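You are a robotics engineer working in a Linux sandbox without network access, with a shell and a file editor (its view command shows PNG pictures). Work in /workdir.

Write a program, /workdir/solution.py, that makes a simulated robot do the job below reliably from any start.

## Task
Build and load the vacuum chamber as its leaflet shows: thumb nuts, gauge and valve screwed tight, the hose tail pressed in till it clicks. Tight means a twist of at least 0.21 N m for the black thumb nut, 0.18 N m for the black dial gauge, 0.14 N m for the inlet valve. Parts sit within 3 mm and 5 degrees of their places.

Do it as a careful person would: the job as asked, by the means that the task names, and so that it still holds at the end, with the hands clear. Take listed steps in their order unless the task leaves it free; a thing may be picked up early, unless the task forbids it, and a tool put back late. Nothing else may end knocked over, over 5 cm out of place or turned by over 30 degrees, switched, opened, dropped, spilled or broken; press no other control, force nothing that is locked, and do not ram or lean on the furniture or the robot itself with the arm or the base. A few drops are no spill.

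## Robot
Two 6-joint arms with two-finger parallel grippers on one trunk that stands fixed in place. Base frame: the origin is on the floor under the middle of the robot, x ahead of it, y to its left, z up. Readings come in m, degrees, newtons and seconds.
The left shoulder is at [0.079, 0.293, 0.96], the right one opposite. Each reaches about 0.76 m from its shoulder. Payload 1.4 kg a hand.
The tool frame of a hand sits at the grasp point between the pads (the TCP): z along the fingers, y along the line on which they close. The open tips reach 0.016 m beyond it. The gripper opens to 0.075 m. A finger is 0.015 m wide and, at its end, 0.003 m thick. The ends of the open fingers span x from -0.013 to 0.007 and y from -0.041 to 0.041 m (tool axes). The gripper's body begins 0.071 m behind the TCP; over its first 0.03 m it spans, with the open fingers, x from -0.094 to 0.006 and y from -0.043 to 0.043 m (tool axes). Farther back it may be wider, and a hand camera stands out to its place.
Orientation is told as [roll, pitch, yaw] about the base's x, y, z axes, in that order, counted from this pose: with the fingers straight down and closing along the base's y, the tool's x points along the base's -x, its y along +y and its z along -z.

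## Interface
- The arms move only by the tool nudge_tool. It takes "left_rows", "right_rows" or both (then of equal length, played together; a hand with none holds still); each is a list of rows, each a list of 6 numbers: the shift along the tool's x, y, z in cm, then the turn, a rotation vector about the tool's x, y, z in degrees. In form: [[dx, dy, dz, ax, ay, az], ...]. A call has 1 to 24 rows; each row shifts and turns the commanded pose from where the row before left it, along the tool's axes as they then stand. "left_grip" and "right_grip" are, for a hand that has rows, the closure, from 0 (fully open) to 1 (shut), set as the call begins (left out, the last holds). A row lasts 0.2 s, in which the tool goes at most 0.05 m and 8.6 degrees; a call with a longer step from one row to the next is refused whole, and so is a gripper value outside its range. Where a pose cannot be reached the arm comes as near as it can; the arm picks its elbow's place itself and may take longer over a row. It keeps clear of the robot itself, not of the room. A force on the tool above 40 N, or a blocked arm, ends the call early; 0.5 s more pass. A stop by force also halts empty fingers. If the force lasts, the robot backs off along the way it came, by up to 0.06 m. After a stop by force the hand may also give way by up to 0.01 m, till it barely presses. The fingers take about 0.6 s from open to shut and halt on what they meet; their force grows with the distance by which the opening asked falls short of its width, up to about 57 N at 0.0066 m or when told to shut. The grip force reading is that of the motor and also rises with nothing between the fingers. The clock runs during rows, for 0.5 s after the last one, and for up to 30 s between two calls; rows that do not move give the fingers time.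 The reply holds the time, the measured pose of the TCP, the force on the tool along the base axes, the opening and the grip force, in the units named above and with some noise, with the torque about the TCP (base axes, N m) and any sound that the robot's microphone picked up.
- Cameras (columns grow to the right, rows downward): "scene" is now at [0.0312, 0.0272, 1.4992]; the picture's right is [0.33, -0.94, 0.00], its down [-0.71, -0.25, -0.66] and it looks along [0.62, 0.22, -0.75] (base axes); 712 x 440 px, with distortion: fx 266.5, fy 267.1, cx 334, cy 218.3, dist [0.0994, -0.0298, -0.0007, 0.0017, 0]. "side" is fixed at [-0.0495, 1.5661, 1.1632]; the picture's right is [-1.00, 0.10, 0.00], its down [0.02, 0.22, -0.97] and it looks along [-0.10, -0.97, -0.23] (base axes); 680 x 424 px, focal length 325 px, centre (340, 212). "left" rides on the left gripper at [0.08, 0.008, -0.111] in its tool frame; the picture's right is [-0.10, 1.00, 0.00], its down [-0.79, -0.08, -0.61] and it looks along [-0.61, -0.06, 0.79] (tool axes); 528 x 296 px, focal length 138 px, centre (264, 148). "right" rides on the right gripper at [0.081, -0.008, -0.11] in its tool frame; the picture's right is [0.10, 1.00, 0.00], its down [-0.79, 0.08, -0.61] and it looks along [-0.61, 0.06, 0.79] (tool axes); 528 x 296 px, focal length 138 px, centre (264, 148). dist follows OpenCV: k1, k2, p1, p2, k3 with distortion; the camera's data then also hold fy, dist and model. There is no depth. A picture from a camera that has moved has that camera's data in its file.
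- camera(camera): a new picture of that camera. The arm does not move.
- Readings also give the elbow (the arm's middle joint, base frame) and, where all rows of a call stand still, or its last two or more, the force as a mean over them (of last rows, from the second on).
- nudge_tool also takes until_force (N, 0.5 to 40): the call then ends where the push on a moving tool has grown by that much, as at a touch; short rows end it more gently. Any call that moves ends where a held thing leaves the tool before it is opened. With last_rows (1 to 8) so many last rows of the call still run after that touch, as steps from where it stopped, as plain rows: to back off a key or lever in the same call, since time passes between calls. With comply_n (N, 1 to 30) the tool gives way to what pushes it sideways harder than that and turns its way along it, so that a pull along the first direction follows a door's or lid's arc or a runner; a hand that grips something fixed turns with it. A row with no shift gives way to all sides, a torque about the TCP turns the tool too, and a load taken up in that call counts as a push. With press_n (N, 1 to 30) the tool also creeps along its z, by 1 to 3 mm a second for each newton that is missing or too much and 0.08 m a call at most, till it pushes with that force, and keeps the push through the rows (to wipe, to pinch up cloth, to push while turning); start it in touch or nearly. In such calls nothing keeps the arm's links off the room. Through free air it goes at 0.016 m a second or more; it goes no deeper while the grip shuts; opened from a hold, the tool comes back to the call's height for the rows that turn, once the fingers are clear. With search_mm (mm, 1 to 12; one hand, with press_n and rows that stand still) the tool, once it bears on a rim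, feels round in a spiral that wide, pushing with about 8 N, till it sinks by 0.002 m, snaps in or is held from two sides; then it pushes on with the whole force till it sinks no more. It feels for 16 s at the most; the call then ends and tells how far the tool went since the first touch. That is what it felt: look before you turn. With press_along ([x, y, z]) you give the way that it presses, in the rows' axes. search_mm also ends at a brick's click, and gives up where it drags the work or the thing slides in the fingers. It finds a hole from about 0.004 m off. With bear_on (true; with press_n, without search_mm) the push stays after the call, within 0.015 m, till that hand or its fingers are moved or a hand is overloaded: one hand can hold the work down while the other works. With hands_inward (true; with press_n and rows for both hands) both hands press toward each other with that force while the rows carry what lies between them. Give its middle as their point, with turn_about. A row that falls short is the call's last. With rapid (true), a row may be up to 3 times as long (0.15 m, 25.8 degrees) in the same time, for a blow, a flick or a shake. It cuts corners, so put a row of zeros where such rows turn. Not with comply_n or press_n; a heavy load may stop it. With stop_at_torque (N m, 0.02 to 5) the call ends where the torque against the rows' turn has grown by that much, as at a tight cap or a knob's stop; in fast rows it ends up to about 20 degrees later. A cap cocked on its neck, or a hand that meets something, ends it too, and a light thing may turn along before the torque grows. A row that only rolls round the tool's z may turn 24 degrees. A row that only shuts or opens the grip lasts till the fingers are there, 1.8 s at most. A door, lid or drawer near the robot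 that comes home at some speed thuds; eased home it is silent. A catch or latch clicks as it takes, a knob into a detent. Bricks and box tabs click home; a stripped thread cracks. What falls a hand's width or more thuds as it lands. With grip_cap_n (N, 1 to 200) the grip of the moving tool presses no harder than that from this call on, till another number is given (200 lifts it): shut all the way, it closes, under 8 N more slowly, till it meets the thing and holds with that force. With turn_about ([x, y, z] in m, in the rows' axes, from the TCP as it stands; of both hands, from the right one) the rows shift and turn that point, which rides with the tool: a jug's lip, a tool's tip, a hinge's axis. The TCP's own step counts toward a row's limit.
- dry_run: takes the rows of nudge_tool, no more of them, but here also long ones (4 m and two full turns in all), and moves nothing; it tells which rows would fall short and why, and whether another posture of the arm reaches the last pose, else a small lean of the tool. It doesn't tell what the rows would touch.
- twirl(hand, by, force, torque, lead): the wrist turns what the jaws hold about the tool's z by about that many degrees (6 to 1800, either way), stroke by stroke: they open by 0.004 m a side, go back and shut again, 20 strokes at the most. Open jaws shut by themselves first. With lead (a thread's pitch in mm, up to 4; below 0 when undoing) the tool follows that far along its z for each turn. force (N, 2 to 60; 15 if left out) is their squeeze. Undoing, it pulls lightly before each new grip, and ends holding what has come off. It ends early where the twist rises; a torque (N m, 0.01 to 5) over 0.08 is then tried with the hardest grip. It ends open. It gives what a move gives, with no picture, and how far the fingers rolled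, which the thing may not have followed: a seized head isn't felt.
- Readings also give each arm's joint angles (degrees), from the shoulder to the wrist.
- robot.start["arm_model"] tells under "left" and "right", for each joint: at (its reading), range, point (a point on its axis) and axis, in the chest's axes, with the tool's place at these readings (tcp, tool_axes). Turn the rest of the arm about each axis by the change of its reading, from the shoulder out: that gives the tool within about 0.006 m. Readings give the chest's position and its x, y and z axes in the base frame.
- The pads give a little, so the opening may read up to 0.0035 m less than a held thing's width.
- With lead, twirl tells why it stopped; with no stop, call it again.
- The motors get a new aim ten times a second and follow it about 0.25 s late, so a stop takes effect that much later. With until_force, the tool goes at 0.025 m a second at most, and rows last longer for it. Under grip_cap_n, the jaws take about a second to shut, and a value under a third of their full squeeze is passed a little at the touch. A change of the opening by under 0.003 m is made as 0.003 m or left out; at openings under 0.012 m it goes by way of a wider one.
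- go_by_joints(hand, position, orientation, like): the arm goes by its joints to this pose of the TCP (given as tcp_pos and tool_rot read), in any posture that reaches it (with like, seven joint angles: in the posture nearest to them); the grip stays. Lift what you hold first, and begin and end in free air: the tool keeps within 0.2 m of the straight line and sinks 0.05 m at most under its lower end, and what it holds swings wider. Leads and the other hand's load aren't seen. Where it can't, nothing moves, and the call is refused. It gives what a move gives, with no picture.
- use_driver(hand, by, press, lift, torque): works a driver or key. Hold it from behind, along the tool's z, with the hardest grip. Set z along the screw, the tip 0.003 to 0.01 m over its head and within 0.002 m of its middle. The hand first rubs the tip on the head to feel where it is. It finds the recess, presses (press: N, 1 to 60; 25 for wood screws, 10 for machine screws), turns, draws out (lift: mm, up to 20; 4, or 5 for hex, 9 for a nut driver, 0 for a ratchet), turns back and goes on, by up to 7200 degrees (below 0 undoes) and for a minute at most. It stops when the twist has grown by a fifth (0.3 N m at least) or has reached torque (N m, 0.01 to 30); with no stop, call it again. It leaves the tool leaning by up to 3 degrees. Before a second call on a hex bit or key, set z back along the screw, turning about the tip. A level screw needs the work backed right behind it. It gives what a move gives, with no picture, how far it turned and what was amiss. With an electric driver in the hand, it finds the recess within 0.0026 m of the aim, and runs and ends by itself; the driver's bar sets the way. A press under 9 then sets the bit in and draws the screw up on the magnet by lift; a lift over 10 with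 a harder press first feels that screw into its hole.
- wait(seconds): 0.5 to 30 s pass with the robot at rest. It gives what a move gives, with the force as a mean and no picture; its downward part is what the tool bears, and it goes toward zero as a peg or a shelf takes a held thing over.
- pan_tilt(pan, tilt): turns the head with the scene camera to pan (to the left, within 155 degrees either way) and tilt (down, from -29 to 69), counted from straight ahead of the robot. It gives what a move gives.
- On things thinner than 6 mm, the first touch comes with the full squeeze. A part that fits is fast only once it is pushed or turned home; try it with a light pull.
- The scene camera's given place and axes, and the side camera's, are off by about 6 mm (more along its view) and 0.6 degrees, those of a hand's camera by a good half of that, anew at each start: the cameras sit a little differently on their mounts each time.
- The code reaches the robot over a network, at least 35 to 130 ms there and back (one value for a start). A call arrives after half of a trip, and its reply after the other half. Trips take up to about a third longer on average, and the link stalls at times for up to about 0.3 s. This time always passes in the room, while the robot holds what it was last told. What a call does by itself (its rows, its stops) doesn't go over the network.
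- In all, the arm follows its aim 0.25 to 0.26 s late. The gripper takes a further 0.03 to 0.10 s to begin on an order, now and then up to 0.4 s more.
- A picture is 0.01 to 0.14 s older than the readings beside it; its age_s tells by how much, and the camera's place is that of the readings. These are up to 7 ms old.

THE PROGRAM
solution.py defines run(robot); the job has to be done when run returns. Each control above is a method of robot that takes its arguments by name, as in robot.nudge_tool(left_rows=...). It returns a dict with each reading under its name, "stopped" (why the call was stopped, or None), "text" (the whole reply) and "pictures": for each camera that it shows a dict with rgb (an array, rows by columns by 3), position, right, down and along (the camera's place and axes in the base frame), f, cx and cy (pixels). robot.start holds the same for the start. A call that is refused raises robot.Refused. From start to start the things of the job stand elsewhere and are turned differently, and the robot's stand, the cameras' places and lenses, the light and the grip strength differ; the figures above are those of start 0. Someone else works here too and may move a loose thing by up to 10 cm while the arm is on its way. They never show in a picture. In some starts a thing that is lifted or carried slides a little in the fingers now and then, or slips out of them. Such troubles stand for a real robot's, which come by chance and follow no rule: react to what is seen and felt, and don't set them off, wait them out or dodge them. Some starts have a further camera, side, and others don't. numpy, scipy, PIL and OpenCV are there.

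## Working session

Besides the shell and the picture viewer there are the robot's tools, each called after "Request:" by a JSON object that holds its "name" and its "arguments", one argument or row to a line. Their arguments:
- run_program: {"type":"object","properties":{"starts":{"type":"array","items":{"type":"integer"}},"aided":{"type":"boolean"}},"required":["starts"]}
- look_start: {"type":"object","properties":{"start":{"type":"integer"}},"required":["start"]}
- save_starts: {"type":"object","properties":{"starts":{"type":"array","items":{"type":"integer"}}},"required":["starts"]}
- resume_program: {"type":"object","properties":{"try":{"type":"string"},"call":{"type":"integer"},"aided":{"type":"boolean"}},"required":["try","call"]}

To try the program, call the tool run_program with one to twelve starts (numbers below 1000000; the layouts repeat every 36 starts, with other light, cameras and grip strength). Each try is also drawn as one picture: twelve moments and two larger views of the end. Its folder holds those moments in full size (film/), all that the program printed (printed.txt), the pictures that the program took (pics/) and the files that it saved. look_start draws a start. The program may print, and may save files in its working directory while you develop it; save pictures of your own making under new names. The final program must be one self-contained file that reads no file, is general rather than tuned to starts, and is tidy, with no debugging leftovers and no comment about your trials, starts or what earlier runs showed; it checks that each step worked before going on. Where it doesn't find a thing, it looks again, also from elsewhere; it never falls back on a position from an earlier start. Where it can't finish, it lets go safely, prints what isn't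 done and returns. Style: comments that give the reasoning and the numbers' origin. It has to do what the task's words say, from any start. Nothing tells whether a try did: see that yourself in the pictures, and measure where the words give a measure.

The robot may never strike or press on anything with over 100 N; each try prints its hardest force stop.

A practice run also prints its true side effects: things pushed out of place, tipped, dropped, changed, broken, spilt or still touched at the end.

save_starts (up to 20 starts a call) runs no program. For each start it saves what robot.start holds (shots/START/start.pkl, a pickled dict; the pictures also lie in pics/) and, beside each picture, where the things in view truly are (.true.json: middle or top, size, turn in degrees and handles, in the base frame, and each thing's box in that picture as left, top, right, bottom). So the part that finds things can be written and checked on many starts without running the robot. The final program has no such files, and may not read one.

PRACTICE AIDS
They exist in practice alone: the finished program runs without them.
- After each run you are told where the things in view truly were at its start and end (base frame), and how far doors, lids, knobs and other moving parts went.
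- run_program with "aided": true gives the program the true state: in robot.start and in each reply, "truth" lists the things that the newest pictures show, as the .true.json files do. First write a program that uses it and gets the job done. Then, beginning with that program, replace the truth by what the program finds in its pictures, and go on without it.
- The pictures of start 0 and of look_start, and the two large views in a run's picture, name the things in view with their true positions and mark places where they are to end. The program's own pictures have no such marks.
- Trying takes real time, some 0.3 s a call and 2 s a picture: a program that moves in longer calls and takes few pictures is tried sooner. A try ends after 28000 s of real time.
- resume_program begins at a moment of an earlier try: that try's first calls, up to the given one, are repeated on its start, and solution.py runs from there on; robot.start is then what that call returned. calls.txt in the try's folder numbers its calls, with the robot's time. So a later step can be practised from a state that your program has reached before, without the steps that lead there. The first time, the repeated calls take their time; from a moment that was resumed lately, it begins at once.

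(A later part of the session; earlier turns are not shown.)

```bash
cd /workdir && cat src/d_arm.py src/f_parts.py
```

```text
# ---------------------------------------------------------------------------
# One arm: its true pose, and moves that allow for its soft, sticky joints.
# A joint is a spring with dry friction: it trails its aim by a fixed angle while
# it slides and stands still inside that band. So the rows are worked out in joint
# space, with the aim led by that angle, and end with the aim in the band's middle.
# ---------------------------------------------------------------------------

TRAIL = np.array([0.55, 1.45, 1.05, 1.25, 1.0, 0.8]) * DEG  # aim minus reading, sliding
DRAG = np.array([0.2, 0.2, 0.2, 1.0, 1.0, 1.0])  # viscous lag, in rows
STIFFNESS = np.array([80.0, 80, 80, 10, 10, 10])  # N m / rad
FLEX = np.array([0, 0, 0, 0.35, 0.6, 0.6]) * DEG  # bend past the encoder, per N m
WEIGHTS = {"tube": 2.1, "lid": 3.5, "sinker": 1.2, "gauge": 1.0, "valve": 0.8}  # N, felt at the wrist
FULL_OPENING = 75 * MM
ROW_SHIFT, ROW_TURN, CALL_ROWS = 0.049, 8.4 * DEG, 24  # just inside the limits of nudge_tool


class Link:
    """The robot's calls, keeping the newest readings."""

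    def __init__(self, robot):
        self.robot, self.readings = robot, dict(robot.start)

    def call(self, name, **arguments):
        try:
            reply = getattr(self.robot, name)(**arguments)
        except self.robot.Refused as refusal:
            raise Failed(f"{name} was refused: {refusal}") from None
        self.readings.update(reply)
        return reply


class Arm:
    def __init__(self, link, side):
        self.link, self.side, self.chain, self.as_read = link, side, Chain(side), Chain(side)
        self.offsets = np.zeros(6)  # true minus read joint angles; see Calibration
        self.aim = self.read()
        self.mount = inverse(self.chain.tool(self.aim)) @ View(link.readings["pictures"][side]).T
        self.friction = np.column_stack([np.zeros(6), TRAIL])  # per joint: middle and half width of its band
        self.doubt = np.tile(np.diag([0.4 * DEG, 0.15 * DEG]) ** 2, (6, 1, 1))
        self.kick = np.full((6, 2), 1.3) * TRAIL[:, None]  # pulse that just frees a joint, each way
        self.closure, self.held, self.grasp = 0.0, None, None
        self.corrections = {}  # by kind of anchor: the last one that its camera needed
        self.in_hand = self.as_taken = np.eye(4)  # the held part in the tool's axes: now, and when gripped

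    def reading(self, name):
        return np.array(self.link.readings[f"{self.side}_{name}"])

    def read(self):
        """The angles are read to 0.1 degrees and the TCP to 0.1 mm; together they give about 0.03."""
        q = self.reading("joint angles")[JOINTS] * DEG
        T, J = self.as_read.tool(q), self.as_read.jacobian(q)
        axes = Rotation.from_euler("xyz", self.reading("tool_rot"), degrees=True).as_matrix() @ FINGERS_DOWN
        miss = np.r_[np.zeros(6), 4 * (self.reading("tcp_pos") - T[:3, 3]), turn_vector(axes @ T[:3, :3].T)]
        return q + np.linalg.lstsq(np.vstack([np.eye(6), 4 * J[:3], J[3:]]), miss, rcond=None)[0]

    def error(self, q):
        return self.offsets + FLEX * self.chain.wrist_load(q)

    @property
    def q(self):
        read = self.read()
        return read + self.error(read)

    @property
    def tool(self):
        return self.chain.tool(self.q)

    @property
    def opening(self):
        return float(self.reading("opening"))

    def room(self, q):
        """The least angle between true joint angles and the ends of their ranges; -1 if unreachable."""
        read = q - self.offsets
        room = np.minimum(read - LOWEST, HIGHEST - read)
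        room[..., 2] -= 20 * DEG  # the elbow is straight at 14 degrees, and of no use near there
        return np.nan_to_num(room.min(-1), nan=-1.0)

    def send(self, aims, **options):
        """Play joint aims as rows, split where a step is too long."""
        aims = np.clip(np.vstack([self.aim, aims]), LOWEST + 0.2 * DEG, HIGHEST - 0.2 * DEG)
        aims[0], aims[:, 2] = self.aim, np.maximum(aims[:, 2], 17 * DEG)
        while True:
            poses = self.chain.tool(aims)
            steps = inverse(poses[:-1]) @ poses[1:]
            counts = np.ceil(np.maximum(norm(steps[:, :3, 3]) / ROW_SHIFT, norm(turn_vector(steps)) / ROW_TURN))
            if counts.max() <= 1:
                break
            aims = np.vstack([aims[0]] + [np.linspace(a, b, max(int(n), 1) + 1)[1:]
                                          for a, b, n in zip(aims, aims[1:], counts)])
        rows = np.column_stack([steps[:, :3, 3] * 100, turn_vector(steps) / DEG]).tolist()
        for first in range(0, len(rows), CALL_ROWS):
            reply = self.link.call("nudge_tool", **{f"{self.side}_rows": rows[first:first + CALL_ROWS],
                                                    f"{self.side}_grip": self.closure}, **options)
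            if reply["stopped"] or "out of reach" in reply["text"]:
                self.aim = self.read()  # after a stop the robot aims at where the arm stands
                if not reply["stopped"]:
                    self.link.call("go_by_joints", hand=self.side, position=self.reading("tcp_pos").tolist(),
                                   orientation=self.reading("tool_rot").tolist(),
                                   like=self.reading("joint angles").tolist())
                raise Failed(f"the {self.side} arm was stopped: {reply['stopped'] or 'out of reach'}")
        self.aim = aims[-1]

    def bearing(self, q):
        """How far the joints give under the weight of what the hand holds."""
        if not self.held:
            return np.zeros(6)
        middle = apply(self.in_hand, self.held.corners.mean(0))
        return self.chain.jacobian(q, middle)[2] * WEIGHTS.get(self.held.kind, 0) / STIFFNESS

    def neutral(self, read):
        """The aim that lies in the middle of the joints' bands at these readings."""
        return read + self.friction[:, 0] + self.bearing(read)

    def follow(self, path, push=None, at=(0, 0, 0), hold=2, wait=0, learn=True, **options):
        """Run along true joint angles, one a row.

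        `push` is a wrench (tool on work, at a point of the tool) to build up on the way and keep,
        or several, spread evenly over the rows. `wait` rows come first, for the fingers.
        """
        start = self.read()
        path = np.vstack([start, path - self.error(np.asarray(path))])
        still = np.abs(path - start).max(0) < 0.1 * DEG
        path[:, still] = start[still]
        steps = np.diff(path, axis=0)
        speed = np.vstack([0 * start, (steps[:-1] + steps[1:]) / 2, 0 * start])
        way = np.zeros_like(path)
        for k in range(len(steps)):
            moving = np.clip(steps[k] / (0.03 * DEG), -1, 1)
            way[k + 1] = np.where(np.abs(moving) < 1, np.clip(way[k] + moving, -1, 1), moving)
        way[0] = way[1]
        aims = np.array([self.neutral(q) for q in path]) + self.friction[:, 1] * way + DRAG * speed
        aims = np.vstack([aims] + [aims[-1]] * hold)
        if push is not None:
            knots = np.array(push if np.ndim(push) == 2 else (np.zeros(6), push))
            rows = np.linspace(0, len(knots) - 1, len(aims))
            wrenches = np.column_stack([np.interp(rows, range(len(knots)), part) for part in knots.T])
            reads = [*path, *[path[-1]] * hold]
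            aims = aims + [w @ self.chain.jacobian(q, at) / STIFFNESS for q, w in zip(reads, wrenches)]
        else:
            aims = np.vstack([aims, self.neutral(path[-1])])
        self.send(np.vstack([*[self.aim] * wait, aims]), **options)
        if push is not None or not learn:
            return
        end = self.read()
        slid = (np.sum(steps[-4:] * way[-1], 0) > 0.2 * DEG) & (np.abs(end - start) > 0.15 * DEG)
        self.learn(path[-1] - end, way[-1], slid & (np.abs(way[-1]) == 1))

    def learn(self, short, way, slid):
        """Kalman update of each joint's band from how far it fell short; the band drifts with posture."""
        self.doubt[:, 0, 0] += (0.1 * DEG) ** 2
        for j in np.flatnonzero(slid):
            h = np.array([1, way[j]])
            gain = self.doubt[j] @ h / (h @ self.doubt[j] @ h + (0.15 * DEG) ** 2)
            self.friction[j] += gain * np.clip(short[j], -2 * DEG, 2 * DEG)
            self.doubt[j] -= np.outer(gain, h @ self.doubt[j])

    def timed(self, path, pace):
        """Rows along a joint path with a soft start and stop; `pace` is metres per row."""
        poses = self.chain.tool(path)
        steps = inverse(poses[:-1]) @ poses[1:]
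        length = np.r_[0, np.cumsum(np.maximum(norm(steps[:, :3, 3]), 0.3 * norm(turn_vector(steps))) + 1e-9)]
        count = int(length[-1] / pace) + 2
        speed = np.minimum(np.minimum(np.arange(count) + 1, count - np.arange(count)), 3.0)
        at = np.cumsum(speed) / speed.sum() * length[-1]
        return np.column_stack([np.interp(at, length, joint) for joint in path.T])

    def line(self, goal, start=None, count=12):
        """Joint angles along the straight way of the tool to a pose."""
        start = self.tool if start is None else start
        share = np.linspace(0, 1, count)[:, None]
        poses = np.tile(np.eye(4), (count, 1, 1))
        poses[:, :3, 3] = start[:3, 3] + share * (goal[:3, 3] - start[:3, 3])
        poses[:, :3, :3] = start[:3, :3] @ Rotation.from_rotvec(share * turn_vector(inverse(start) @ goal)).as_matrix()
        return self.chain.solve(poses)

    def move(self, goal, pace=0.008, **options):
        path = self.line(goal)
        if np.isnan(path).any() or self.room(path[-1]) < -0.5 * DEG:
            raise Failed(f"out of the {self.side} arm's reach")
        self.follow(self.timed(path, pace), **options)

    def rise(self, by):
        """Straight up. Far out the shoulder sticks hardest, so the height is checked."""
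        goal = shifted(self.tool, by * EZ)
        for _ in range(3):
            if goal[2, 3] - self.tool[2, 3] > min(5 * MM, by / 3):
                self.move(goal)

    def rest(self, rows=1):
        """Put the aim in the middle of the bands where the arm stands: it then presses on nothing."""
        self.send([self.neutral(self.read())] * rows)

    def set_opening(self, opening):
        """The fingers go there as the next move begins."""
        self.closure = float(np.clip(1 - opening / FULL_OPENING, 0, 1))

    def grip(self, opening, rows=4, **options):
        self.set_opening(opening)
        self.send([self.aim] * rows, **options)

    def swung(self, q, point, height):
        """Joint angles with a point of the tool brought to a height by the shoulder alone."""
        q = q.copy()
        for _ in range(3):
            q[1] += (height - apply(self.chain.tool(q), point)[2]) / self.chain.jacobian(q, point)[2, 1]
        return q

    def sink(self, point, height, tries=4):
        """Lower a point of the tool by the shoulder alone: the other joints stay stuck, so the way is known.

        In free air, what it falls short by tells the shoulder's friction here and now. With that
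        known, a last sink (tries = 0) presses with about 0.4 N for each millimetre it is kept from.
        """
        for _ in range(max(tries, 1)):
            start = self.q
            end = self.swung(start, point, height)
            if end[1] - start[1] < 0.12 * DEG:
                return
            self.follow(self.timed(np.linspace(start, end, 5), 0.004), learn=False)
            if tries:
                self.friction[1, 0] += 0.85 * np.clip(end[1] - self.q[1], -DEG, DEG)
                note("      sank", (end[1] - start[1]) / DEG, (end[1] - self.q[1]) / DEG, self.friction[1] / DEG)  #dev

    def landing_miss(self, frame, goal):
        """Shift (x, y) and yaw from where sinking would bring a frame of the tool to `goal`."""
        landed = self.chain.tool(self.swung(self.q, frame[:3, 3], goal[2, 3])) @ frame
        return np.r_[goal[:2, 3] - landed[:2, 3], turn_vector(goal @ inverse(landed))[2]]

    def jog(self, frame, miss, lever, least, peck_to=None):
        """One small step of a frame of the tool by `miss`; yaw counts as much as it moves a point at `lever`.

        The big joints jump by millimetres when they break free. The wrist's joints, given
        one-row pulses, step by about 0.45 of what the pulse has over their breakaway.
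        With `peck_to` the shoulder lifts the tool a little for the step and then lets it down toward that height.
        """
        before, size = self.read(), 3 if lever else 2
        J = self.chain.jacobian(self.q, frame[:3, 3])[[0, 1, 5]] * [[1], [1], [lever]]
        joints = max(([3, 4, 5][:size], [3, 0, 5][:size], [2, 4, 5][:size]),
                     key=lambda some: abs(np.linalg.det(J[:size, some])) * (4 if some[:2] == [3, 4] else 1))
        want, pulse = np.zeros(6), np.zeros(6)
        want[joints] = np.linalg.solve(J[:size, joints], (miss * [1, 1, lever])[:size])
        joints = [j for j in joints if norm(J[:, j] * want[j]) > least]
        for j in joints:
            pulse[j] = np.sign(want[j]) * (self.kick[j, int(want[j] > 0)] + 2.0 * min(abs(want[j]), DEG))
        middle, after = self.neutral(before), np.clip(want, -0.5 * DEG, 0.5 * DEG)
        if peck_to:
            down = self.swung(self.q + want, frame[:3, 3], peck_to)[1] - self.q[1]
            shoulder = (self.friction[1, 1] * np.array([-1, -1, -1, 0, 1, 1, 1, 1, 0])
                        + np.r_[np.array([-0.5, -0.5, -0.4, 0]) * DEG, down * np.array([0.3, 0.7, 1, 1, 0.5])])
            self.send(middle + np.outer(shoulder, np.eye(6)[1]) + [0 * pulse, 0 * pulse, pulse, *[after] * 6])
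        else:
            self.send([middle + pulse, middle + after])
        moved = self.read() - before
        for j in joints:
            short = min(abs(want[j]), DEG) - moved[j] * np.sign(want[j])
            stuck = abs(moved[j]) < 0.06 * DEG
            self.kick[j, int(want[j] > 0)] += np.clip(0.8 * short + 0.1 * DEG * stuck, -0.4 * DEG, 0.4 * DEG)
        self.kick = np.clip(self.kick, 0.3 * TRAIL[:, None], 2.5 * TRAIL[:, None])

    def slide(self, point, by, force):
        """Shift a point of the tool a little, by the shoulder and the wrist, while it presses with `force`."""
        q, step, joints = self.q, np.zeros(6), [1, 3, 4]
        step[joints] = np.linalg.solve(self.chain.jacobian(q, point)[:3, joints], by)
        self.follow(np.linspace(q, q + step, 7)[1:], push=[np.r_[force, 0, 0, 0]] * 2, at=point, hold=1)

    def trim(self, frame, goal, within, lever=0.0, tries=6):
        """Bring the landing miss under `within`."""
        for _ in range(tries):
            miss = self.landing_miss(frame, goal)
            if norm(miss * [1, 1, lever]) < within:
                return
            self.jog(frame, miss, lever, within / 2)

    def hover(self, frame, goal, height):
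        """The tool's pose from which sinking by `height` brings a frame of the tool to `goal`."""
        q = self.chain.solve(goal @ inverse(frame))
        if self.room(q) < -0.5 * DEG:
            raise Failed(f"out of the {self.side} arm's reach")
        return self.chain.tool(self.swung(q, frame[:3, 3], goal[2, 3] + height))

    def look(self):
        view = View(self.link.call("camera", camera=self.side)["pictures"][self.side])
        view.arm, view.read, view.opening = self, self.read(), self.opening
        self.locate(view)
        for hull in hand_hulls(view.opening):
            view.cover(apply(inverse(self.mount), hull))
        return view

    def locate(self, view):
        view.tool = self.chain.tool(view.read + self.error(view.read))
        view.T = view.tool @ self.mount


# The finger in the tool's axes (mm), measured with both hands' cameras: at each z the
# x of its back edge and its thickness. Its front face is at x = 6, its pad is flat.
FINGER = np.array([(14.5, -9.8, 1.9), (8, -15.8, 3.1), (0, -21.6, 4.6), (-10, -28.1, 6.2),
                   (-25, -37.2, 12.4), (-45, -50.9, 20.8), (-71, -94, 24)])
FINGER_FRONT, FINGER_END = 6.0, 15.4
PAD_THICKNESS = 0.9  # the fingers look that much farther out than the opening reads
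DARK = (-1, 0, 0)


def finger_outline(opening):
    wires, pad = [], opening / MM / 2 + PAD_THICKNESS
    for side in (1, -1):
        if pad > 10:
            wires.append(Wire([(x, side * pad, z) for z, x, _ in FINGER[:6]], (0, side, 0), DARK))
        wires.append(Wire([(FINGER_FRONT, side * (pad + t), z) for z, _, t in FINGER[:6]], (0, -side, 0), DARK))
        wires.append(Wire([(FINGER_FRONT, side * (pad + y), FINGER_END) for y in (0.3, 1.5)], -EZ, DARK))
    return wires


def hand_hulls(opening):
    """Convex pieces of the hand that stand in its own camera's picture."""
    pad = opening / MM / 2 + PAD_THICKNESS
    hulls = [list(itertools.product((-94, 8), (-46, 46), (-71, -100))),
             list(itertools.product((-80, 20), (-36, 36), (-85, -135)))]
    for side, first in itertools.product((1, -1), range(len(FINGER) - 1)):
        hulls.append([(x, side * (pad + y), z + (z > 10)) for z, back, thick in FINGER[first:first + 2]
                      for x, y in ((back, 0), (FINGER_FRONT, 0), (FINGER_FRONT, thick))])
    return [np.array(hull, float) * MM for hull in hulls]


def hand_solids(opening, sign):
    """The hand as it hides things from other cameras, in the tool's axes."""
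    sideways, pad = pose(turn(-90 * DEG * EX)), opening / MM / 2 + PAD_THICKNESS
    solids = [box((-95, 9), (-45, 45), (-100, -70)), Round(33, (-220, -100), at=(-44, 0)),
              box((68, 106), (8 * sign - 22, 8 * sign + 22), (-138, -100)), box((0, 70), (-10, 18), (-128, -112))]
    for (z0, back0, _), (z1, back1, thick) in ((FINGER[0], FINGER[3]), (FINGER[3], FINGER[5]), (FINGER[5], FINGER[6])):
        corners = [(back0 - 1, -z0 - 1.5), (FINGER_FRONT + 1, -z0 - 1.5), (FINGER_FRONT + 1, -z1), (back1 - 1, -z1)]
        solids += [Prism(corners, y, frame=sideways) for y in ((pad, pad + thick), (-pad - thick, -pad))]
    return solids


# ---------------------------------------------------------------------------
# The parts. Sizes (mm) were measured from close-up pictures. A part's origin is the
# middle of the face it stands on; the base's label and the gauge's dial face its -y.
# ---------------------------------------------------------------------------

TABLE = 0.74
LIGHT, BLUE, RED = (0.87, -0.35, 0.35), (-0.4, -0.5, 0.8), (-0.3, 0.95, 0)
STEEL_ON_BLUE, STEEL_ON_WOOD, BRASS = (0.94, 0.2, -0.3), (0, -0.7, 0.7), (0, 0.5, -0.85)
HAZE = (-0.3, -3, 1.5)  # the tube's tint is faint, so it counts threefold
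FLOOR, ROD_TOP = 12.8, 160
RODS = [(0, 74), (-56.7, -47.6), (56.7, -47.6)]
POCKETS = (-24, 0, 24)
PORTS = {"gauge": (-32, 0), "valve": (32, 0)}


def mark(radius, z, **more):
    """A circle drawn on a face: the mouth of a hole."""
    return Round(radius, (z - 0.1, z), edges="t", clear=True, **more)


def base_solids():
    solids = [Round(88, (0, FLOOR), tone=BLUE),
              Round(46.25, (FLOOR, 26.3), hole=43.65, edges="tT", tone=STEEL_ON_BLUE),
              box((-30.2, 30.2), (-76, -70.1), (FLOOR, 12.9), edges="t", tone=STEEL_ON_BLUE)]
    for side in (1, -1):
        solids.append(box((-30, 30), (-1.6, 1.6), (FLOOR, 20.7), at=(0, 17.75 * side), edges="t", tone=STEEL_ON_BLUE))
        solids.append(box((-1.7, 1.7), (-8, 8), (FLOOR, 20.7), at=(40.3 * side, 0), edges="t", tone=STEEL_ON_BLUE))
    for at in RODS:
        solids += [hexagon(7.6, (FLOOR, 18.4), at=at, edges="t", tone=STEEL_ON_BLUE),
                   Round(3.9, (18.4, 132), at=at, edges="s"), Round(3.9, (132, ROD_TOP), at=at, edges="ts")]
    return solids


def lid_solids():
    a = np.arange(72) * 5 * DEG
    circle = np.column_stack([np.cos(a), np.sin(a)])
    rim = np.vstack([63 * circle] + [14.1 * circle[::3] + at for at in RODS])
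    solids = [Prism(rim[ConvexHull(rim).vertices], (0, 6), edges="t", tone=STEEL_ON_WOOD)]
    solids += [mark(4.6, 6, at=at, tone=DARK) for at in RODS]
    for at in PORTS.values():
        solids += [Round(18.3, (6, 6.5), at=at, edges="t", tone=BRASS), hexagon(15, (6.5, 16), at=at, edges=""),
                   mark(7, 14.7, at=at, tone=DARK)]
    return solids


def cradle_walls():
    return ([box((-37.5, 37.5), (-2, 2), (0, 20), at=(0, 13 * side)) for side in (1, -1)]
            + [box((-1.2, 1.2), (-15, 15), (0, 20), at=(x, 0)) for x in (-36.3, -12, 12, 36.3)]
            + [box((-37.5, 37.5), (-15, 15), (0, 4))])


def gauge_solids():
    dial = pose(turn(90 * DEG * EX), (0, 0, 42 * MM))
    return [Round(26, (-11, 11), frame=dial), box((-6.7, 6.7), (-6.7, 6.7), (3, 17), edges="s"),
            Round(9.8, (0, 3), edges="bs"), Round(6.4, (-12, 0), edges="bs")]


def valve_solids():
    return [hexagon(11.5, (0, 8), edges="bs"), Round(11, (8, 30), edges="s"), Round(9.5, (30, 43.7), edges="ts"),
            mark(5, 43.7, tone=DARK), box((-16.5, 16.5), (-20, -15.2), (13, 23), tone=RED),
            Round(6.4, (-12, 0), edges="bs")]


TRAY_TOP = 18
PEGS = [(55.7 * k, 0) for k in range(-2, 3)]
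TRAY_PLACES = [("washer", (*at, 26)) for at in PEGS[:3]] + [("ring", (*at, 26)) for at in PEGS[3:]] + [
    ("gauge", (-105.4, 65.5, TRAY_TOP)), ("valve", (-47.8, 65.5, TRAY_TOP)), ("tail", (-4, 65.5, TRAY_TOP))] + [
    ("blank", (37.1 + 44.5 * k, 65.5, 5)) for k in range(3)]

# kind: (solids as the cameras see them, how many times it repeats in a full turn; 0 for round)
SHAPES = {
    "base": (base_solids(), 1),
    "black gasket": ([Round(59.8, (0, 4), hole=48.5, edges="tbTB", tone=DARK)], 0),
    "cradle": ([box((-37.5, 37.5), (-15, 15), (0, 20), tone=LIGHT)] + [
        box((-10.2, 10.2), (-10.5, 10.5), (19.9, 20), at=(x, 0), edges="t", tone=DARK, clear=True) for x in POCKETS], 2),
    "blank": ([box((-10, 10), (-10, 10), (0, 80))], 4),
    "sinker": ([box((-38.8, 38.8), (-14.8, 14.8), (0, 12), edges="ts"), Round(6.5, (12, 24), edges="ts")], 2),
    "tube": ([Glass(54, (0, 110), hole=48.8, edges="s", tone=HAZE, clear=True)], 0),
    "red gasket": ([Round(59.8, (0, 10), hole=46.8, edges="tbT", tone=RED)], 0),
    "lid": (lid_solids(), 1),
    "washer": ([Round(11, (0, 2), edges=""), mark(11, 2.1), mark(4.45, 2.1)], 0),
    "nut": ([Round(14.8, (5.9, 15.4), tone=DARK), Round(8, (0, 5.9), edges=""), mark(4, 15.4, tone=DARK)], 0),
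    "ring": ([Round(10, (0, 3), hole=6.8, edges="tbT", tone=BLUE)], 0),
    "gauge": (gauge_solids(), 1),
    "valve": (valve_solids(), 1),
    "tail": ([Round(7, (0, 9)), Round(4, (9, 33), edges="ts"), Round(4.4, (-12, 0), edges="bs")], 0),
    "rod": ([Round(3.9, (-12, 0), edges="s"), mark(3.9, 0.05)], 0),  # its free end
    "port": ([Round(13, (-9.5, -1.3), edges=""), mark(7, -1.25, tone=DARK)], 0),  # its top
    "tray": ([box((-141, 147), (-26, 93.4), (0, TRAY_TOP), edges="tb")], 1),
}
BODIES = {  # where what a finger meets differs from what a camera sees
    "cradle": cradle_walls(),
    "tube": SHAPES["tube"][0],
    "battens": [Round(70, (0, 8))],  # under the black gasket; a fingertip may rest on them
    "clutter": [box((190, 600), (-60, 130), (0, 45)), box((170, 600), (130, 400), (0, 100))],  # right of the tray
    "tray": SHAPES["tray"][0] + [Round(5.5, (TRAY_TOP, 26), at=at) for at in PEGS],
}


class Thing:
    """A part or an obstacle, at the pose T."""

    def __init__(self, kind, T, body=None):
        self.kind, self.T = kind, T
        self.solids, self.symmetry = SHAPES.get(kind, ([], 1))
        self.body = body or BODIES.get(kind) or [s for s in self.solids if not s.clear]
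        self.corners = np.vstack([apply(s.frame, np.column_stack([ring, np.full(len(ring), z)]))
                                  for s in self.body for ring in [s.footprint()]
                                  for z in np.linspace(s.low, s.high, int((s.high - s.low) / 0.03) + 2)])
        self.bounds = self.corners.min(0), self.corners.max(0)
        self.fitted = self.on_tray = False  # built into the chamber; still in its place on the tray

    def distance(self, points, far):
        """Distance of points from the thing; any over `far` may be given as too small, but not under it."""
        p = apply(inverse(self.T), points)
        distance = norm(np.maximum(np.maximum(self.bounds[0] - p, p - self.bounds[1]), 0))
        near = distance < far
        if near.any():
            distance[near] = np.min([s.distance(p[near]) for s in self.body], 0)
        return distance

    def shadow_distance(self, points):
        """Distance of points from the thing as seen from above; negative inside its outline."""
        hull = ConvexHull(apply(self.T, self.corners)[:, :2]).equations
        return (points[..., :2] @ hull[:, :2].T + hull[:, 2]).max(-1)

    def yaws(self, step=10 * DEG):
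        """The turns about its own axis that leave it looking the same."""
        return np.arange(0, 2 * np.pi - 1e-6, 2 * np.pi / self.symmetry if self.symmetry else step)


def tray_parts(tray):
    parts = [Thing(kind, tray.T @ pose(at=np.array(at) * MM)) for kind, at in TRAY_PLACES]
    for part in parts:
        part.on_tray = True
    return parts
```

```bash
cd /workdir && cat src/g_finding.py src/h_planning.py src/i_cell.py
```

```text
# ---------------------------------------------------------------------------
# Finding parts: colours tell roughly where one lies, its edges then tell exactly.
# Every camera is balanced so that the table's wood has one colour. The others are given
# against that, as logarithms: brightness, red over green, blue over the other two.
# ---------------------------------------------------------------------------

WOOD = np.array([135.0, 120.0, 82.0])
COLOURS = {  # mean and spread, measured on the parts
    "wood": ((-0.04, 0, 0), (0.18, 0.045, 0.06)),
    "pale": ((0.36, 0.03, -0.08), (0.12, 0.05, 0.08)),
    "haze": ((0.03, -0.11, 0.15), (0.18, 0.045, 0.06)),
    "grey": ((0.08, -0.17, 0.29), (0.22, 0.06, 0.08)),
    "white": ((0.6, -0.11, 0.3), (0.18, 0.06, 0.08)),
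    "black": ((-1.0, -0.1, 0.27), (0.3, 0.12, 0.18)),
    "blue": ((-0.27, -0.41, 0.84), (0.3, 0.16, 0.22)),
    "red": ((-0.3, 0.65, -0.39), (0.25, 0.22, 0.22)),
    "brass": ((-0.15, 0, -0.35), (0.35, 0.08, 0.18)),
}


def around(radius, z, at=(0, 0), count=12):
    a = 2 * np.pi * np.arange(count) / count
    return np.column_stack([at[0] + radius * np.cos(a), at[1] + radius * np.sin(a), 0 * a + z])


def grid(xs, ys, z):
    return np.stack(np.meshgrid(xs, ys, z), -1).reshape(-1, 3).astype(float)


def beside(colours, x, y, z):
    """One group of points for each side of a rectangle."""
    return ([(colours, grid((-0.6 * x, 0, 0.6 * x), (side * y,), z)) for side in (1, -1)]
            + [(colours, grid((-x, x), (-0.3 * y, 0, 0.3 * y), z))])


# kind: (height of its foot over the table, [(colours, points in mm)]); a "-" before colours means "not".
# The first group is the same whichever way the part is turned.
PAINT = {
    "base": (0, [("blue", np.vstack([around(80, 12, count=18), around(62, 12)])), ("-blue", around(99, 6, count=18))]),
    "tray": (0, [("pale", around(20, 18)), ("pale", grid(np.arange(-130, 140, 33), (-18, 22), 18)),
                 ("-pale", np.vstack([grid(np.arange(-120, 140, 40), (-42,), 0), grid((-156, 162), (-10, 20), 9)])),
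                 ("-wood pale", np.vstack([around(7, 27, at, 6) for at in PEGS]))]),
    "lid": (12, [("grey", around(5, 6, count=4)),
                 ("grey", np.vstack([grid((-12, 0, 12), (30, 45), 6), grid((-40, -20, 0, 20, 40), (-33, -46), 6)])),
                 ("-grey white", np.vstack([around(12, 16, at, 6) for at in PORTS.values()])),
                 ("-grey", np.array([(0, -74, 6), (-62, 45, 6), (62, 45, 6), (-76, 0, 6), (76, 0, 6)])),
                 ("grey", np.array([(0.85 * x, 0.85 * y, 6) for x, y in RODS]))]),
    "red gasket": (0, [("red", around(54, 8, count=20)), ("-red", np.vstack([around(36, 5), around(72, 5)]))]),
    "black gasket": (12, [("black", around(54, 3, count=20)), ("-black", around(38, 3)), ("-black", around(70, 3))]),
    "cradle": (0, [("white grey", around(10, 20)), ("white grey", grid((-32, -16, 16, 32), (-11, 0, 11), 20)),
                   ("-white", grid(POCKETS, (0,), 20)), *beside("white", 36, 13, 20)[::2],
                   *beside("-white grey", 52, 30, 10)]),
    "sinker": (0, [("grey", around(11, 12)), ("grey", grid((-32, -18, 18, 32), (-9, 0, 9), 12)),
                   *beside("-grey white", 49, 26, 6)]),
    "tube": (0, [("haze grey", np.vstack([around(42, z) for z in (10, 55, 100)])),
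                 ("-haze grey", around(130, 55)), ("-haze grey", grid((0,), (-66, 66), (30, 55, 80)))]),
    "nut": (0, [("black", around(9, 13, count=8)), ("-black", around(26, 7)), ("wood haze", around(26, 7))]),
}


def wood_gains(views, table):
    """Gains that give the table its standard colour; most of these points show bare wood."""
    seen = [sample(view.rgb, pixels)[view.usable(pixels)] for view in views for pixels in [view.project(table)]]
    return WOOD / np.maximum(np.median(np.vstack(seen), 0), 10)


def colour_shares(view):
    """For each colour a picture of how surely a pixel has it."""
    r, g, b = np.log((cv2.GaussianBlur(view.balanced, (0, 0), 0.6) + 3) / (WOOD + 3)).transpose(2, 0, 1)
    colour = np.dstack([(r + g + b) / 3, r - g, b - (r + g) / 2])
    odds = {name: np.exp(-0.5 * np.sum(((colour - mean) / spread) ** 2, -1))
            for name, (mean, spread) in COLOURS.items()}
    total = sum(odds.values()) + 0.003
    return {name: odd / total for name, odd in odds.items()}


def paint_score(view, paint, places, yaw):
    """How well the colours round each place suit the part: 0 to 1."""
    score = np.ones(len(places))
    for colours, points in paint:
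        live = np.flatnonzero(score > 0.15)
        pixels = view.project(places[live, None] + apply(flat(yaw=yaw), points * MM))
        usable = view.usable(pixels)
        u, v = np.moveaxis(np.round(pixels).astype(int) * usable[..., None], -1, 0)
        share = sum(view.shares[name][v, u] for name in colours.lstrip("-").split())
        share = 1 - share if colours[0] == "-" else share
        score[live] *= np.sum(share * usable, 1) / np.maximum(usable.sum(1), 0.6 * len(points))
    return score * (score > 0.15)


def candidates(view, kind, low, high, known, count):
    """The likeliest poses of a part on the table between two corners, best first, with their scores."""
    foot, paint = PAINT[kind]
    view.shares = view.shares or colour_shares(view)
    size, symmetry = max(norm(points[:, :2]).max() for _, points in paint) * MM, SHAPES[kind][1]
    step = np.clip(size / 15, 3 * MM, 6 * MM)
    places = grid(np.arange(low[0], high[0], step), np.arange(low[1], high[1], step), TABLE + foot * MM)
    places = places[paint_score(view, paint[:1], places, 0) > 0.3]
    for thing in known:
        places = places[thing.shadow_distance(places) > 8 * MM]
    yaws = np.arange(0, 2 * np.pi / symmetry, 1.5 * step / size) if symmetry and kind != "base" else [0.0]
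    scores = np.array([paint_score(view, paint, places, yaw) for yaw in yaws])
    best, found = scores.max(0), []
    while len(found) < count and best.any():
        k = best.argmax()
        found.append((flat(*places[k], yaws[scores[:, k].argmax()]), best[k]))
        best = np.where(norm(places - places[k]) < max(0.025, 0.3 * size), 0, best)
    return found


def search(views, kind, low, high, known, count=1):
    """Fits of up to `count` parts of a kind, sought by colour in the first view and checked in all."""
    solids, found = SHAPES[kind][0], []
    others = [(thing.solids, thing.T) for thing in known]
    for T, score in candidates(views[0], kind, low, high, known, count + 2):
        if len(found) >= count and score < 0.6 * found[count - 1][0]:
            break
        if kind == "base":  # its colour is the same all round; the rods and rails tell its turn
            T = max((Fit(views[:1], solids, T @ flat(yaw=yaw * DEG), (5, 5, 0.5, 0.1, 0.1, 5), reaches=(3, 2))
                     for yaw in range(0, 360, 10)), key=lambda fit: fit.match).T
        fit = Fit(views[:1], solids, T, (8, 8, 0.5, 0.1, 0.1, 6), others, reaches=(4, 3, 2, 1.5))
        if len(views) > 1:
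            fit = Fit(nearest_views(views, T), solids, T, (8, 8, 5, 1, 1, 6), others,
                      reaches=(6, 4, 3, 2, 1.5, 1.5), start=fit.T)
        found = sorted(found + [(score * min(fit.match / 0.5, 1), fit)], key=lambda f: -f[0])
    return [fit for merit, fit in found[:count] if merit > 0.15]


def nearest_views(views, T, count=6):
    """The first view, and the nearest others that show a place."""
    showing = [view for view in views[1:] if view.usable(view.project(T[:3, 3] + 0.01 * EZ))]
    return views[:1] + sorted(showing, key=lambda view: norm(view.T[:3, 3] - T[:3, 3]))[:count]


def table_edges(view):
    """The x of the table's front edge and the y of its left end: where the wood's colour ends."""
    view.shares = view.shares or colour_shares(view)
    xs, ys = np.arange(0.1, 0.6, 4 * MM), np.arange(-0.3, 0.9, 4 * MM)
    pixels = view.project(grid(xs, ys, TABLE)).reshape(len(ys), len(xs), 2)
    wood = (sample(view.shares["wood"] + view.shares["pale"], pixels) > 0.7) & view.usable(pixels)
    front = np.argmax(wood[ys < 0.35].mean(0) > 0.55)
    return xs[front], ys[np.flatnonzero(wood[:, front + 2:].mean(1) > 0.5)[-1]]


# ---------------------------------------------------------------------------
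# Keeping clear. An arm is a cloud of balls (x, y, z, radius); the robot itself keeps
# clear only of its own body.
# ---------------------------------------------------------------------------

def finger_balls():
    """One finger with its pad at y = 0: a wedge, narrow at the tip. Rows: z, back edge's x, thickness."""
    balls = []
    for z, back, thick in ((14, -6, 3), (10.5, -9.5, 3.4), (6, -13.5, 4), (0, -19, 4.8), (-8, -26, 6), (-17, -34, 9),
                           (-28, -45, 14), (-42, -60, 20), (-57, -94, 26)):
        r = thick / 2
        count = int((FINGER_FRONT - back - thick) / max(1.7 * r, 4)) + 2
        balls += [(x, r, z, r) for x in np.linspace(back + r, FINGER_FRONT - r, count)]
    return np.array(balls)


FINGER_BALLS = finger_balls()


def hand_balls(sign, opening):
    fingers = FINGER_BALLS + [0, opening / MM / 2, 0, 0]
    plate = [(x, y, -80, 14) for x in np.linspace(-82, -6, 5) for y in (-31, -10.5, 10.5, 31)]
    motor = [(-44, 0, z, 31) for z in (-110, -135, -160, -185)] + [(-82, 0, -102, 14)]
    camera = [(x, sign * x / 10, -120, 7) for x in range(-10, 75, 10)] + [(87, 8.5 * sign, -119, 17)]
    return np.vstack([fingers, fingers * [1, -1, 1, 1], plate, motor, camera]) * MM


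def arm_balls(arm, q, opening):
    """Middles (..., n, 3) and radii for joint angles q: the links, the hand, then what it holds."""
    T, points, axes = arm.chain.frames(q)
    hand = hand_balls(arm.chain.sign, opening)
    if arm.held:
        hand = np.vstack([hand, np.insert(apply(arm.in_hand, arm.held.corners), 3, 0, axis=1)])
    shoulder, elbow, knuckle, wrist = (points[..., k, :] for k in (1, 2, 3, 4))
    out = arm.chain.sign * axes[..., 4, :]
    links = [wrist + 0.06 * out, knuckle + 0.04 * out] + [
        a + share * (b - a) for a, b in ((knuckle, elbow), (elbow, shoulder)) for share in (0, 0.2, 0.4, 0.6)]
    middles = np.concatenate([np.stack(links, -2),
                              hand[:, :3] @ np.swapaxes(T[..., :3, :3], -1, -2) + T[..., None, :3, 3]], -2)
    return middles, np.r_[np.full(len(links), 0.045), hand[:, 3]]


LINK_BALLS = 10
TRUNK = [box((-100, 150), (-440, 440), (780, 865)), Round(40, (865, 1600))]


class Space:
    """What one arm has to keep clear of: the table, the trunk, the things, and the other arm in some postures."""

    def __init__(self, arm, things, other=None, postures=None):
        self.arm, self.things, self.other = arm, list(things) + [Thing("trunk", np.eye(4), TRUNK)], None
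        if other:
            middles, radii = arm_balls(other, np.array([other.q] if postures is None else postures), other.opening)
            kept = (radii > 4 * MM) | (np.arange(len(radii)) % 4 == 0)
            self.other = middles[:, kept].reshape(-1, 3), np.tile(radii[kept], len(middles))

    def gaps(self, q, opening, far=0.03):
        """Each ball's gap to the nearest obstacle, up to `far`."""
        middles, radii = arm_balls(self.arm, q, opening)
        points, radii = middles.reshape(-1, 3), np.broadcast_to(radii, middles.shape[:-1]).ravel()
        gap = np.minimum(points[:, 2] - TABLE - radii, far)
        for thing in self.things:
            reach = apply(thing.T, thing.corners)
            near = np.all((points > reach.min(0) - (far + radii)[:, None])
                          & (points < reach.max(0) + (far + radii)[:, None]), 1)
            if near.any():
                gap[near] = np.minimum(gap[near], thing.distance(points[near], far + radii[near]) - radii[near])
        if self.other:
            near = (((radii > 4 * MM) | (np.arange(len(radii)) % middles.shape[-2] % 4 == 0))
                    & np.all((points > self.other[0].min(0) - 0.15) & (points < self.other[0].max(0) + 0.15), 1))
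            # The robot's own guard bends a move that brings the arms within a few centimetres.
            between = (cdist(points[near], self.other[0]) - self.other[1]).min(1) - radii[near] - 0.025
            gap[near] = np.minimum(gap[near], between)
        return gap.reshape(middles.shape[:-1])

    def clearance(self, q, opening):
        return self.gaps(q, opening).min(-1)

    def crowding(self, q, opening):
        """0 with room all round; grows as the links, the fingertips or the rest of the hand come near things."""
        hand = hand_balls(self.arm.chain.sign, opening)
        back = np.r_[np.full(LINK_BALLS, 0.3), norm(hand[:, [0, 2]] - [0, 0.015])]
        gaps = self.gaps(q, opening)[..., :len(back)]
        share = np.clip(gaps / np.minimum(2 * MM + 0.11 * back, 0.025), 0.01, 1)
        return sum(1 / share[..., (back >= low) & (back < high)].min(-1) - 1
                   for low, high in ((0, 0.02), (0.02, 0.06), (0.06, 0.29), (0.29, 1)))

    def leg(self, a, b):
        count = int(np.abs((b - a) * [0.6, 0.6, 0.5, 0.3, 0.2, 0.15]).sum() / 0.015) + 2
        return np.linspace(a, b, count)

    def route(self, start, goal, opening, margin=0.018):
        """Joint angles from start to goal with `margin` all round; near its ends, with what these have."""
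        ends = self.chain_points(np.array([start, goal]))
        at_ends = self.gaps(np.array([start, goal]), opening) - 1.5 * MM

        def clear(a, b):
            path = self.leg(a, b)
            gone = norm(self.chain_points(path)[:, None] - ends).max(-1)
            wanted = np.minimum((at_ends + 0.15 * gone[..., None]).min(1), margin)
            return np.all(self.gaps(path, opening) >= wanted)

        def taut(corners):
            for _ in range(24):  # cut corners, so that a load is carried no higher than it has to be
                k, (back, on) = random.integers(1, len(corners) - 1), random.uniform(0.15, 1, 2)
                cut = [corners[k] + share * (corners[k + way] - corners[k]) for way, share in ((-1, back), (1, on))]
                if clear(*cut):
                    corners[k:k + 1] = cut
            return np.vstack([self.leg(a, b) for a, b in zip(corners, corners[1:])])

        if clear(start, goal):
            return self.leg(start, goal)
        random = np.random.default_rng(0)
        trees = [[start]], [[goal]]
        for attempt in range(400):
            tree, other = trees[attempt % 2], trees[1 - attempt % 2]
            branch = tree[0] if attempt < 40 else tree[random.integers(len(tree))]
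            via = self.higher(branch[-1], other[0][0], random)
            if via is not None and clear(branch[-1], via):
                tree.append(branch + [via])
                for far_branch in sorted(other, key=lambda b: len(b) + norm(b[-1] - via))[:4]:
                    if clear(via, far_branch[-1]):
                        return taut((tree[-1] + far_branch[::-1])[::1 - 2 * (attempt % 2)])
        raise Failed(f"no clear way for the {self.arm.side} arm")

    def chain_points(self, q):
        T = self.arm.chain.tool(q)
        return np.stack([T[..., :3, 3], T[..., :3, :3] @ np.array([0.087, 0, -0.119]) + T[..., :3, 3]], -2)

    def higher(self, q, toward, random):
        """A random posture above q; the hand tips outward where it has to, to get that high."""
        chain = self.arm.chain
        if random.random() < 0.4:
            q = q + random.uniform(0, 0.6) * (toward - q) + random.normal(0, 8 * DEG, 6)
        T = chain.tool(q)
        out = unit((T[:3, 3] - chain.root) * [1, 1, 0])
        by = random.uniform(0.03, 0.2) * EZ - random.uniform(0, 0.12) * out * (random.random() < 0.4)
        for tip in np.arange(0, 50, 10) * DEG:
            via = chain.solve(pose(turn(tip * np.cross(out, EZ)) @ T[:3, :3], T[:3, 3] + by))
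            if self.arm.room(via) > 2 * DEG:
                return via
        return None


# ---------------------------------------------------------------------------
# The robot at its table: looking, getting about, and keeping track of the things.
# ---------------------------------------------------------------------------

# Places for the left hand's camera, mirrored for the right: TCP, then heading, lean and roll in degrees.
# They differ in every joint, so that each joint's offset shows, and stay 7 cm over the rods.
SURVEY = [((0.30, 0.42, 0.99), 5, 10, 0), ((0.47, 0.44, 0.98), -20, 30, 15), ((0.50, 0.22, 0.98), -25, 28, -20),
          ((0.36, 0.22, 0.98), -55, 20, -35), ((0.33, 0.13, 0.99), 10, 20, 25), ((0.45, 0.05, 0.99), -35, 42, 0),
          ((0.27, 0.26, 0.97), -30, 5, 10)]
PARKED = ((0.24, 0.56, 1.06), 55, 25, 0)  # out of the head camera's way
WORKSPACE = (0.15, -0.45), (0.92, 0.72)
HEAD_TURNS = [(4, 55), (22, 50), (-16, 50)]  # pan and tilt; the first shows the whole workspace
COUNTS = {"nut": 3}


class Cell:
    def __init__(self, robot):
        self.link = Link(robot)
        self.arms = [Arm(self.link, side) for side in ("left", "right")]
        self.things, self.gains, self.head_error = [], {}, np.eye(4)
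        self.front = self.left_end = None  # the table's edges

    def all(self, kind):
        return [thing for thing in self.things if thing.kind == kind]

    def one(self, kind):
        return self.all(kind)[0]

    def other(self, arm):
        return self.arms[arm is self.arms[0]]

    def standing(self, but=()):
        return [t for t in self.things if t not in but and all(t is not arm.held for arm in self.arms)]

    # ----- getting about

    def posture(self, arm, place):
        at, *angles = place
        heading, lean, roll = np.array(angles) * DEG * [arm.chain.sign, 1, arm.chain.sign]
        return arm.chain.solve(pose(hand_axes(heading, lean, roll), np.array(at) * [1, arm.chain.sign, 1]))

    def go(self, arm, q, pace=0.03, may_park=True):
        try:
            path = Space(arm, self.standing(), self.other(arm)).route(arm.q, q, arm.opening)
        except Failed:
            if not may_park:
                raise
            self.park(self.other(arm))
            return self.go(arm, q, pace, False)
        arm.follow(arm.timed(path, pace))

    def park(self, arm):
        q = self.posture(arm, PARKED)
        if norm(q - arm.q) > 10 * DEG:
            self.go(arm, q, 0.035, False)

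    def make_room(self, arm, postures):
        """Park the other arm if it stands near these postures."""
        other = self.other(arm)
        if Space(other, [], arm, postures).clearance(other.q, other.opening) < 0.012:
            self.park(other)

    # ----- looking

    def look(self, arm=None):
        """A picture from a hand's camera, or else from the head's."""
        if arm:
            view = arm.look()
        else:
            view = View(self.link.call("camera", camera="scene")["pictures"]["scene"])
            view.T = view.T @ self.head_error
        view.balance(self.gains.get(arm.side if arm else "scene", np.ones(3)))
        view.hands = [(hand_solids(a.opening, a.chain.sign), a.tool) for a in self.arms if a is not arm]
        return view

    def look_over(self, turn_number=0):
        for arm in self.arms:
            if not arm.held:
                self.park(arm)
        pan, tilt = HEAD_TURNS[turn_number]
        self.link.call("pan_tilt", pan=pan, tilt=tilt)
        return self.look()

    def lookouts(self):
        """Ever new pictures of the table: from the head, then from the hands."""
        for turn_number in range(len(HEAD_TURNS)):
            yield self.look_over(turn_number)
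        for arm in self.arms:
            if not arm.held:
                for place in SURVEY[1:6:2]:
                    self.go(arm, self.posture(arm, place), 0.035)
                    yield self.look(arm)

    def locate(self, thing):
        """Find a part that has been moved or has fallen."""
        known = [t for t in self.standing([thing]) if t.solids]
        for view in self.lookouts():
            for fit in search([view], thing.kind, *WORKSPACE, known):
                note("  located", thing.kind, fmt(fit.T), fit.match)  #dev
                thing.T = fit.T
                return
        raise Failed(f"the {thing.kind} is not to be found")

    def hiding(self, *but):
        """The things that may stand between a camera and a part."""
        for arm in self.arms:
            if arm.held:
                arm.held.T = arm.tool @ arm.in_hand
        return [(t.solids, t.T) for t in self.things if t not in but and t.solids
                and any(norm(t.T[:2, 3] - b.T[:2, 3]) < 0.2 for b in but)]

    # ----- the first look round

    def survey(self):
        # Until the things are found, all up to the rods' height counts as taken.
        self.things = [Thing("unknown", np.eye(4), [box((170, 900), (-900, 900), (700, 915))])]
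        views = [self.look_over()]
        for arm in self.arms:
            for place in SURVEY:
                self.go(arm, self.posture(arm, place), 0.035)
                views.append(self.look(arm))
            self.park(arm)
        for arm in (None, *self.arms):
            own = [view for view in views if view.arm is arm]
            gains = wood_gains(own, grid(np.arange(0.36, 0.66, 0.01), np.arange(-0.1, 0.5, 0.01), TABLE))
            self.gains[arm.side if arm else "scene"] = gains
            for view in own:
                view.balance(gains)
        calibration = Calibration(self.arms, views)
        self.head_error = calibration.head_error
        self.find_parts(views)
        level = [thing for thing in self.things if thing.kind not in ("tube", "tray")]
        calibration.level(level, [TABLE + PAINT[thing.kind][0] * MM for thing in level])
        self.head_error = calibration.head_error
        for thing in self.things:
            T = flat(*thing.T[:2, 3], TABLE + PAINT[thing.kind][0] * MM, yaw_of(thing.T))
            thing.T = Fit(nearest_views(views, T), thing.solids, T, (6, 6, 0.3, 0.05, 0.05, 3), self.hiding(thing),
                          reaches=(5, 4, 3, 2, 1.5, 1.5)).T
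        tray, gasket = self.one("tray"), self.one("black gasket")
        self.things += [*tray_parts(tray), Thing("battens", flat(*gasket.T[:2, 3], TABLE)), Thing("clutter", tray.T)]
        self.front, self.left_end = table_edges(views[0])
        self.survey_views = views  #dev

    def find_parts(self, views):
        found = []
        for kind in PAINT:
            count = COUNTS.get(kind, 1)
            known = found + [part for tray in found if tray.kind == "tray" for part in tray_parts(tray)]
            fits = search(views, kind, *WORKSPACE, known, count)
            for turn_number in range(1, len(HEAD_TURNS)):
                if len(fits) < count:
                    fits = search([self.look_over(turn_number)] + views[1:], kind, *WORKSPACE, known, count)
            for view in views[1:]:
                if len(fits) < count:
                    fits += search([view] + [v for v in views if v is not view], kind, *WORKSPACE,
                                   known + [Thing(kind, fit.T) for fit in fits], count - len(fits))
            if len(fits) < count:
                raise Failed(f"the {kind} was not found")
            found += [Thing(kind, fit.T) for fit in fits]
        self.things = found
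```

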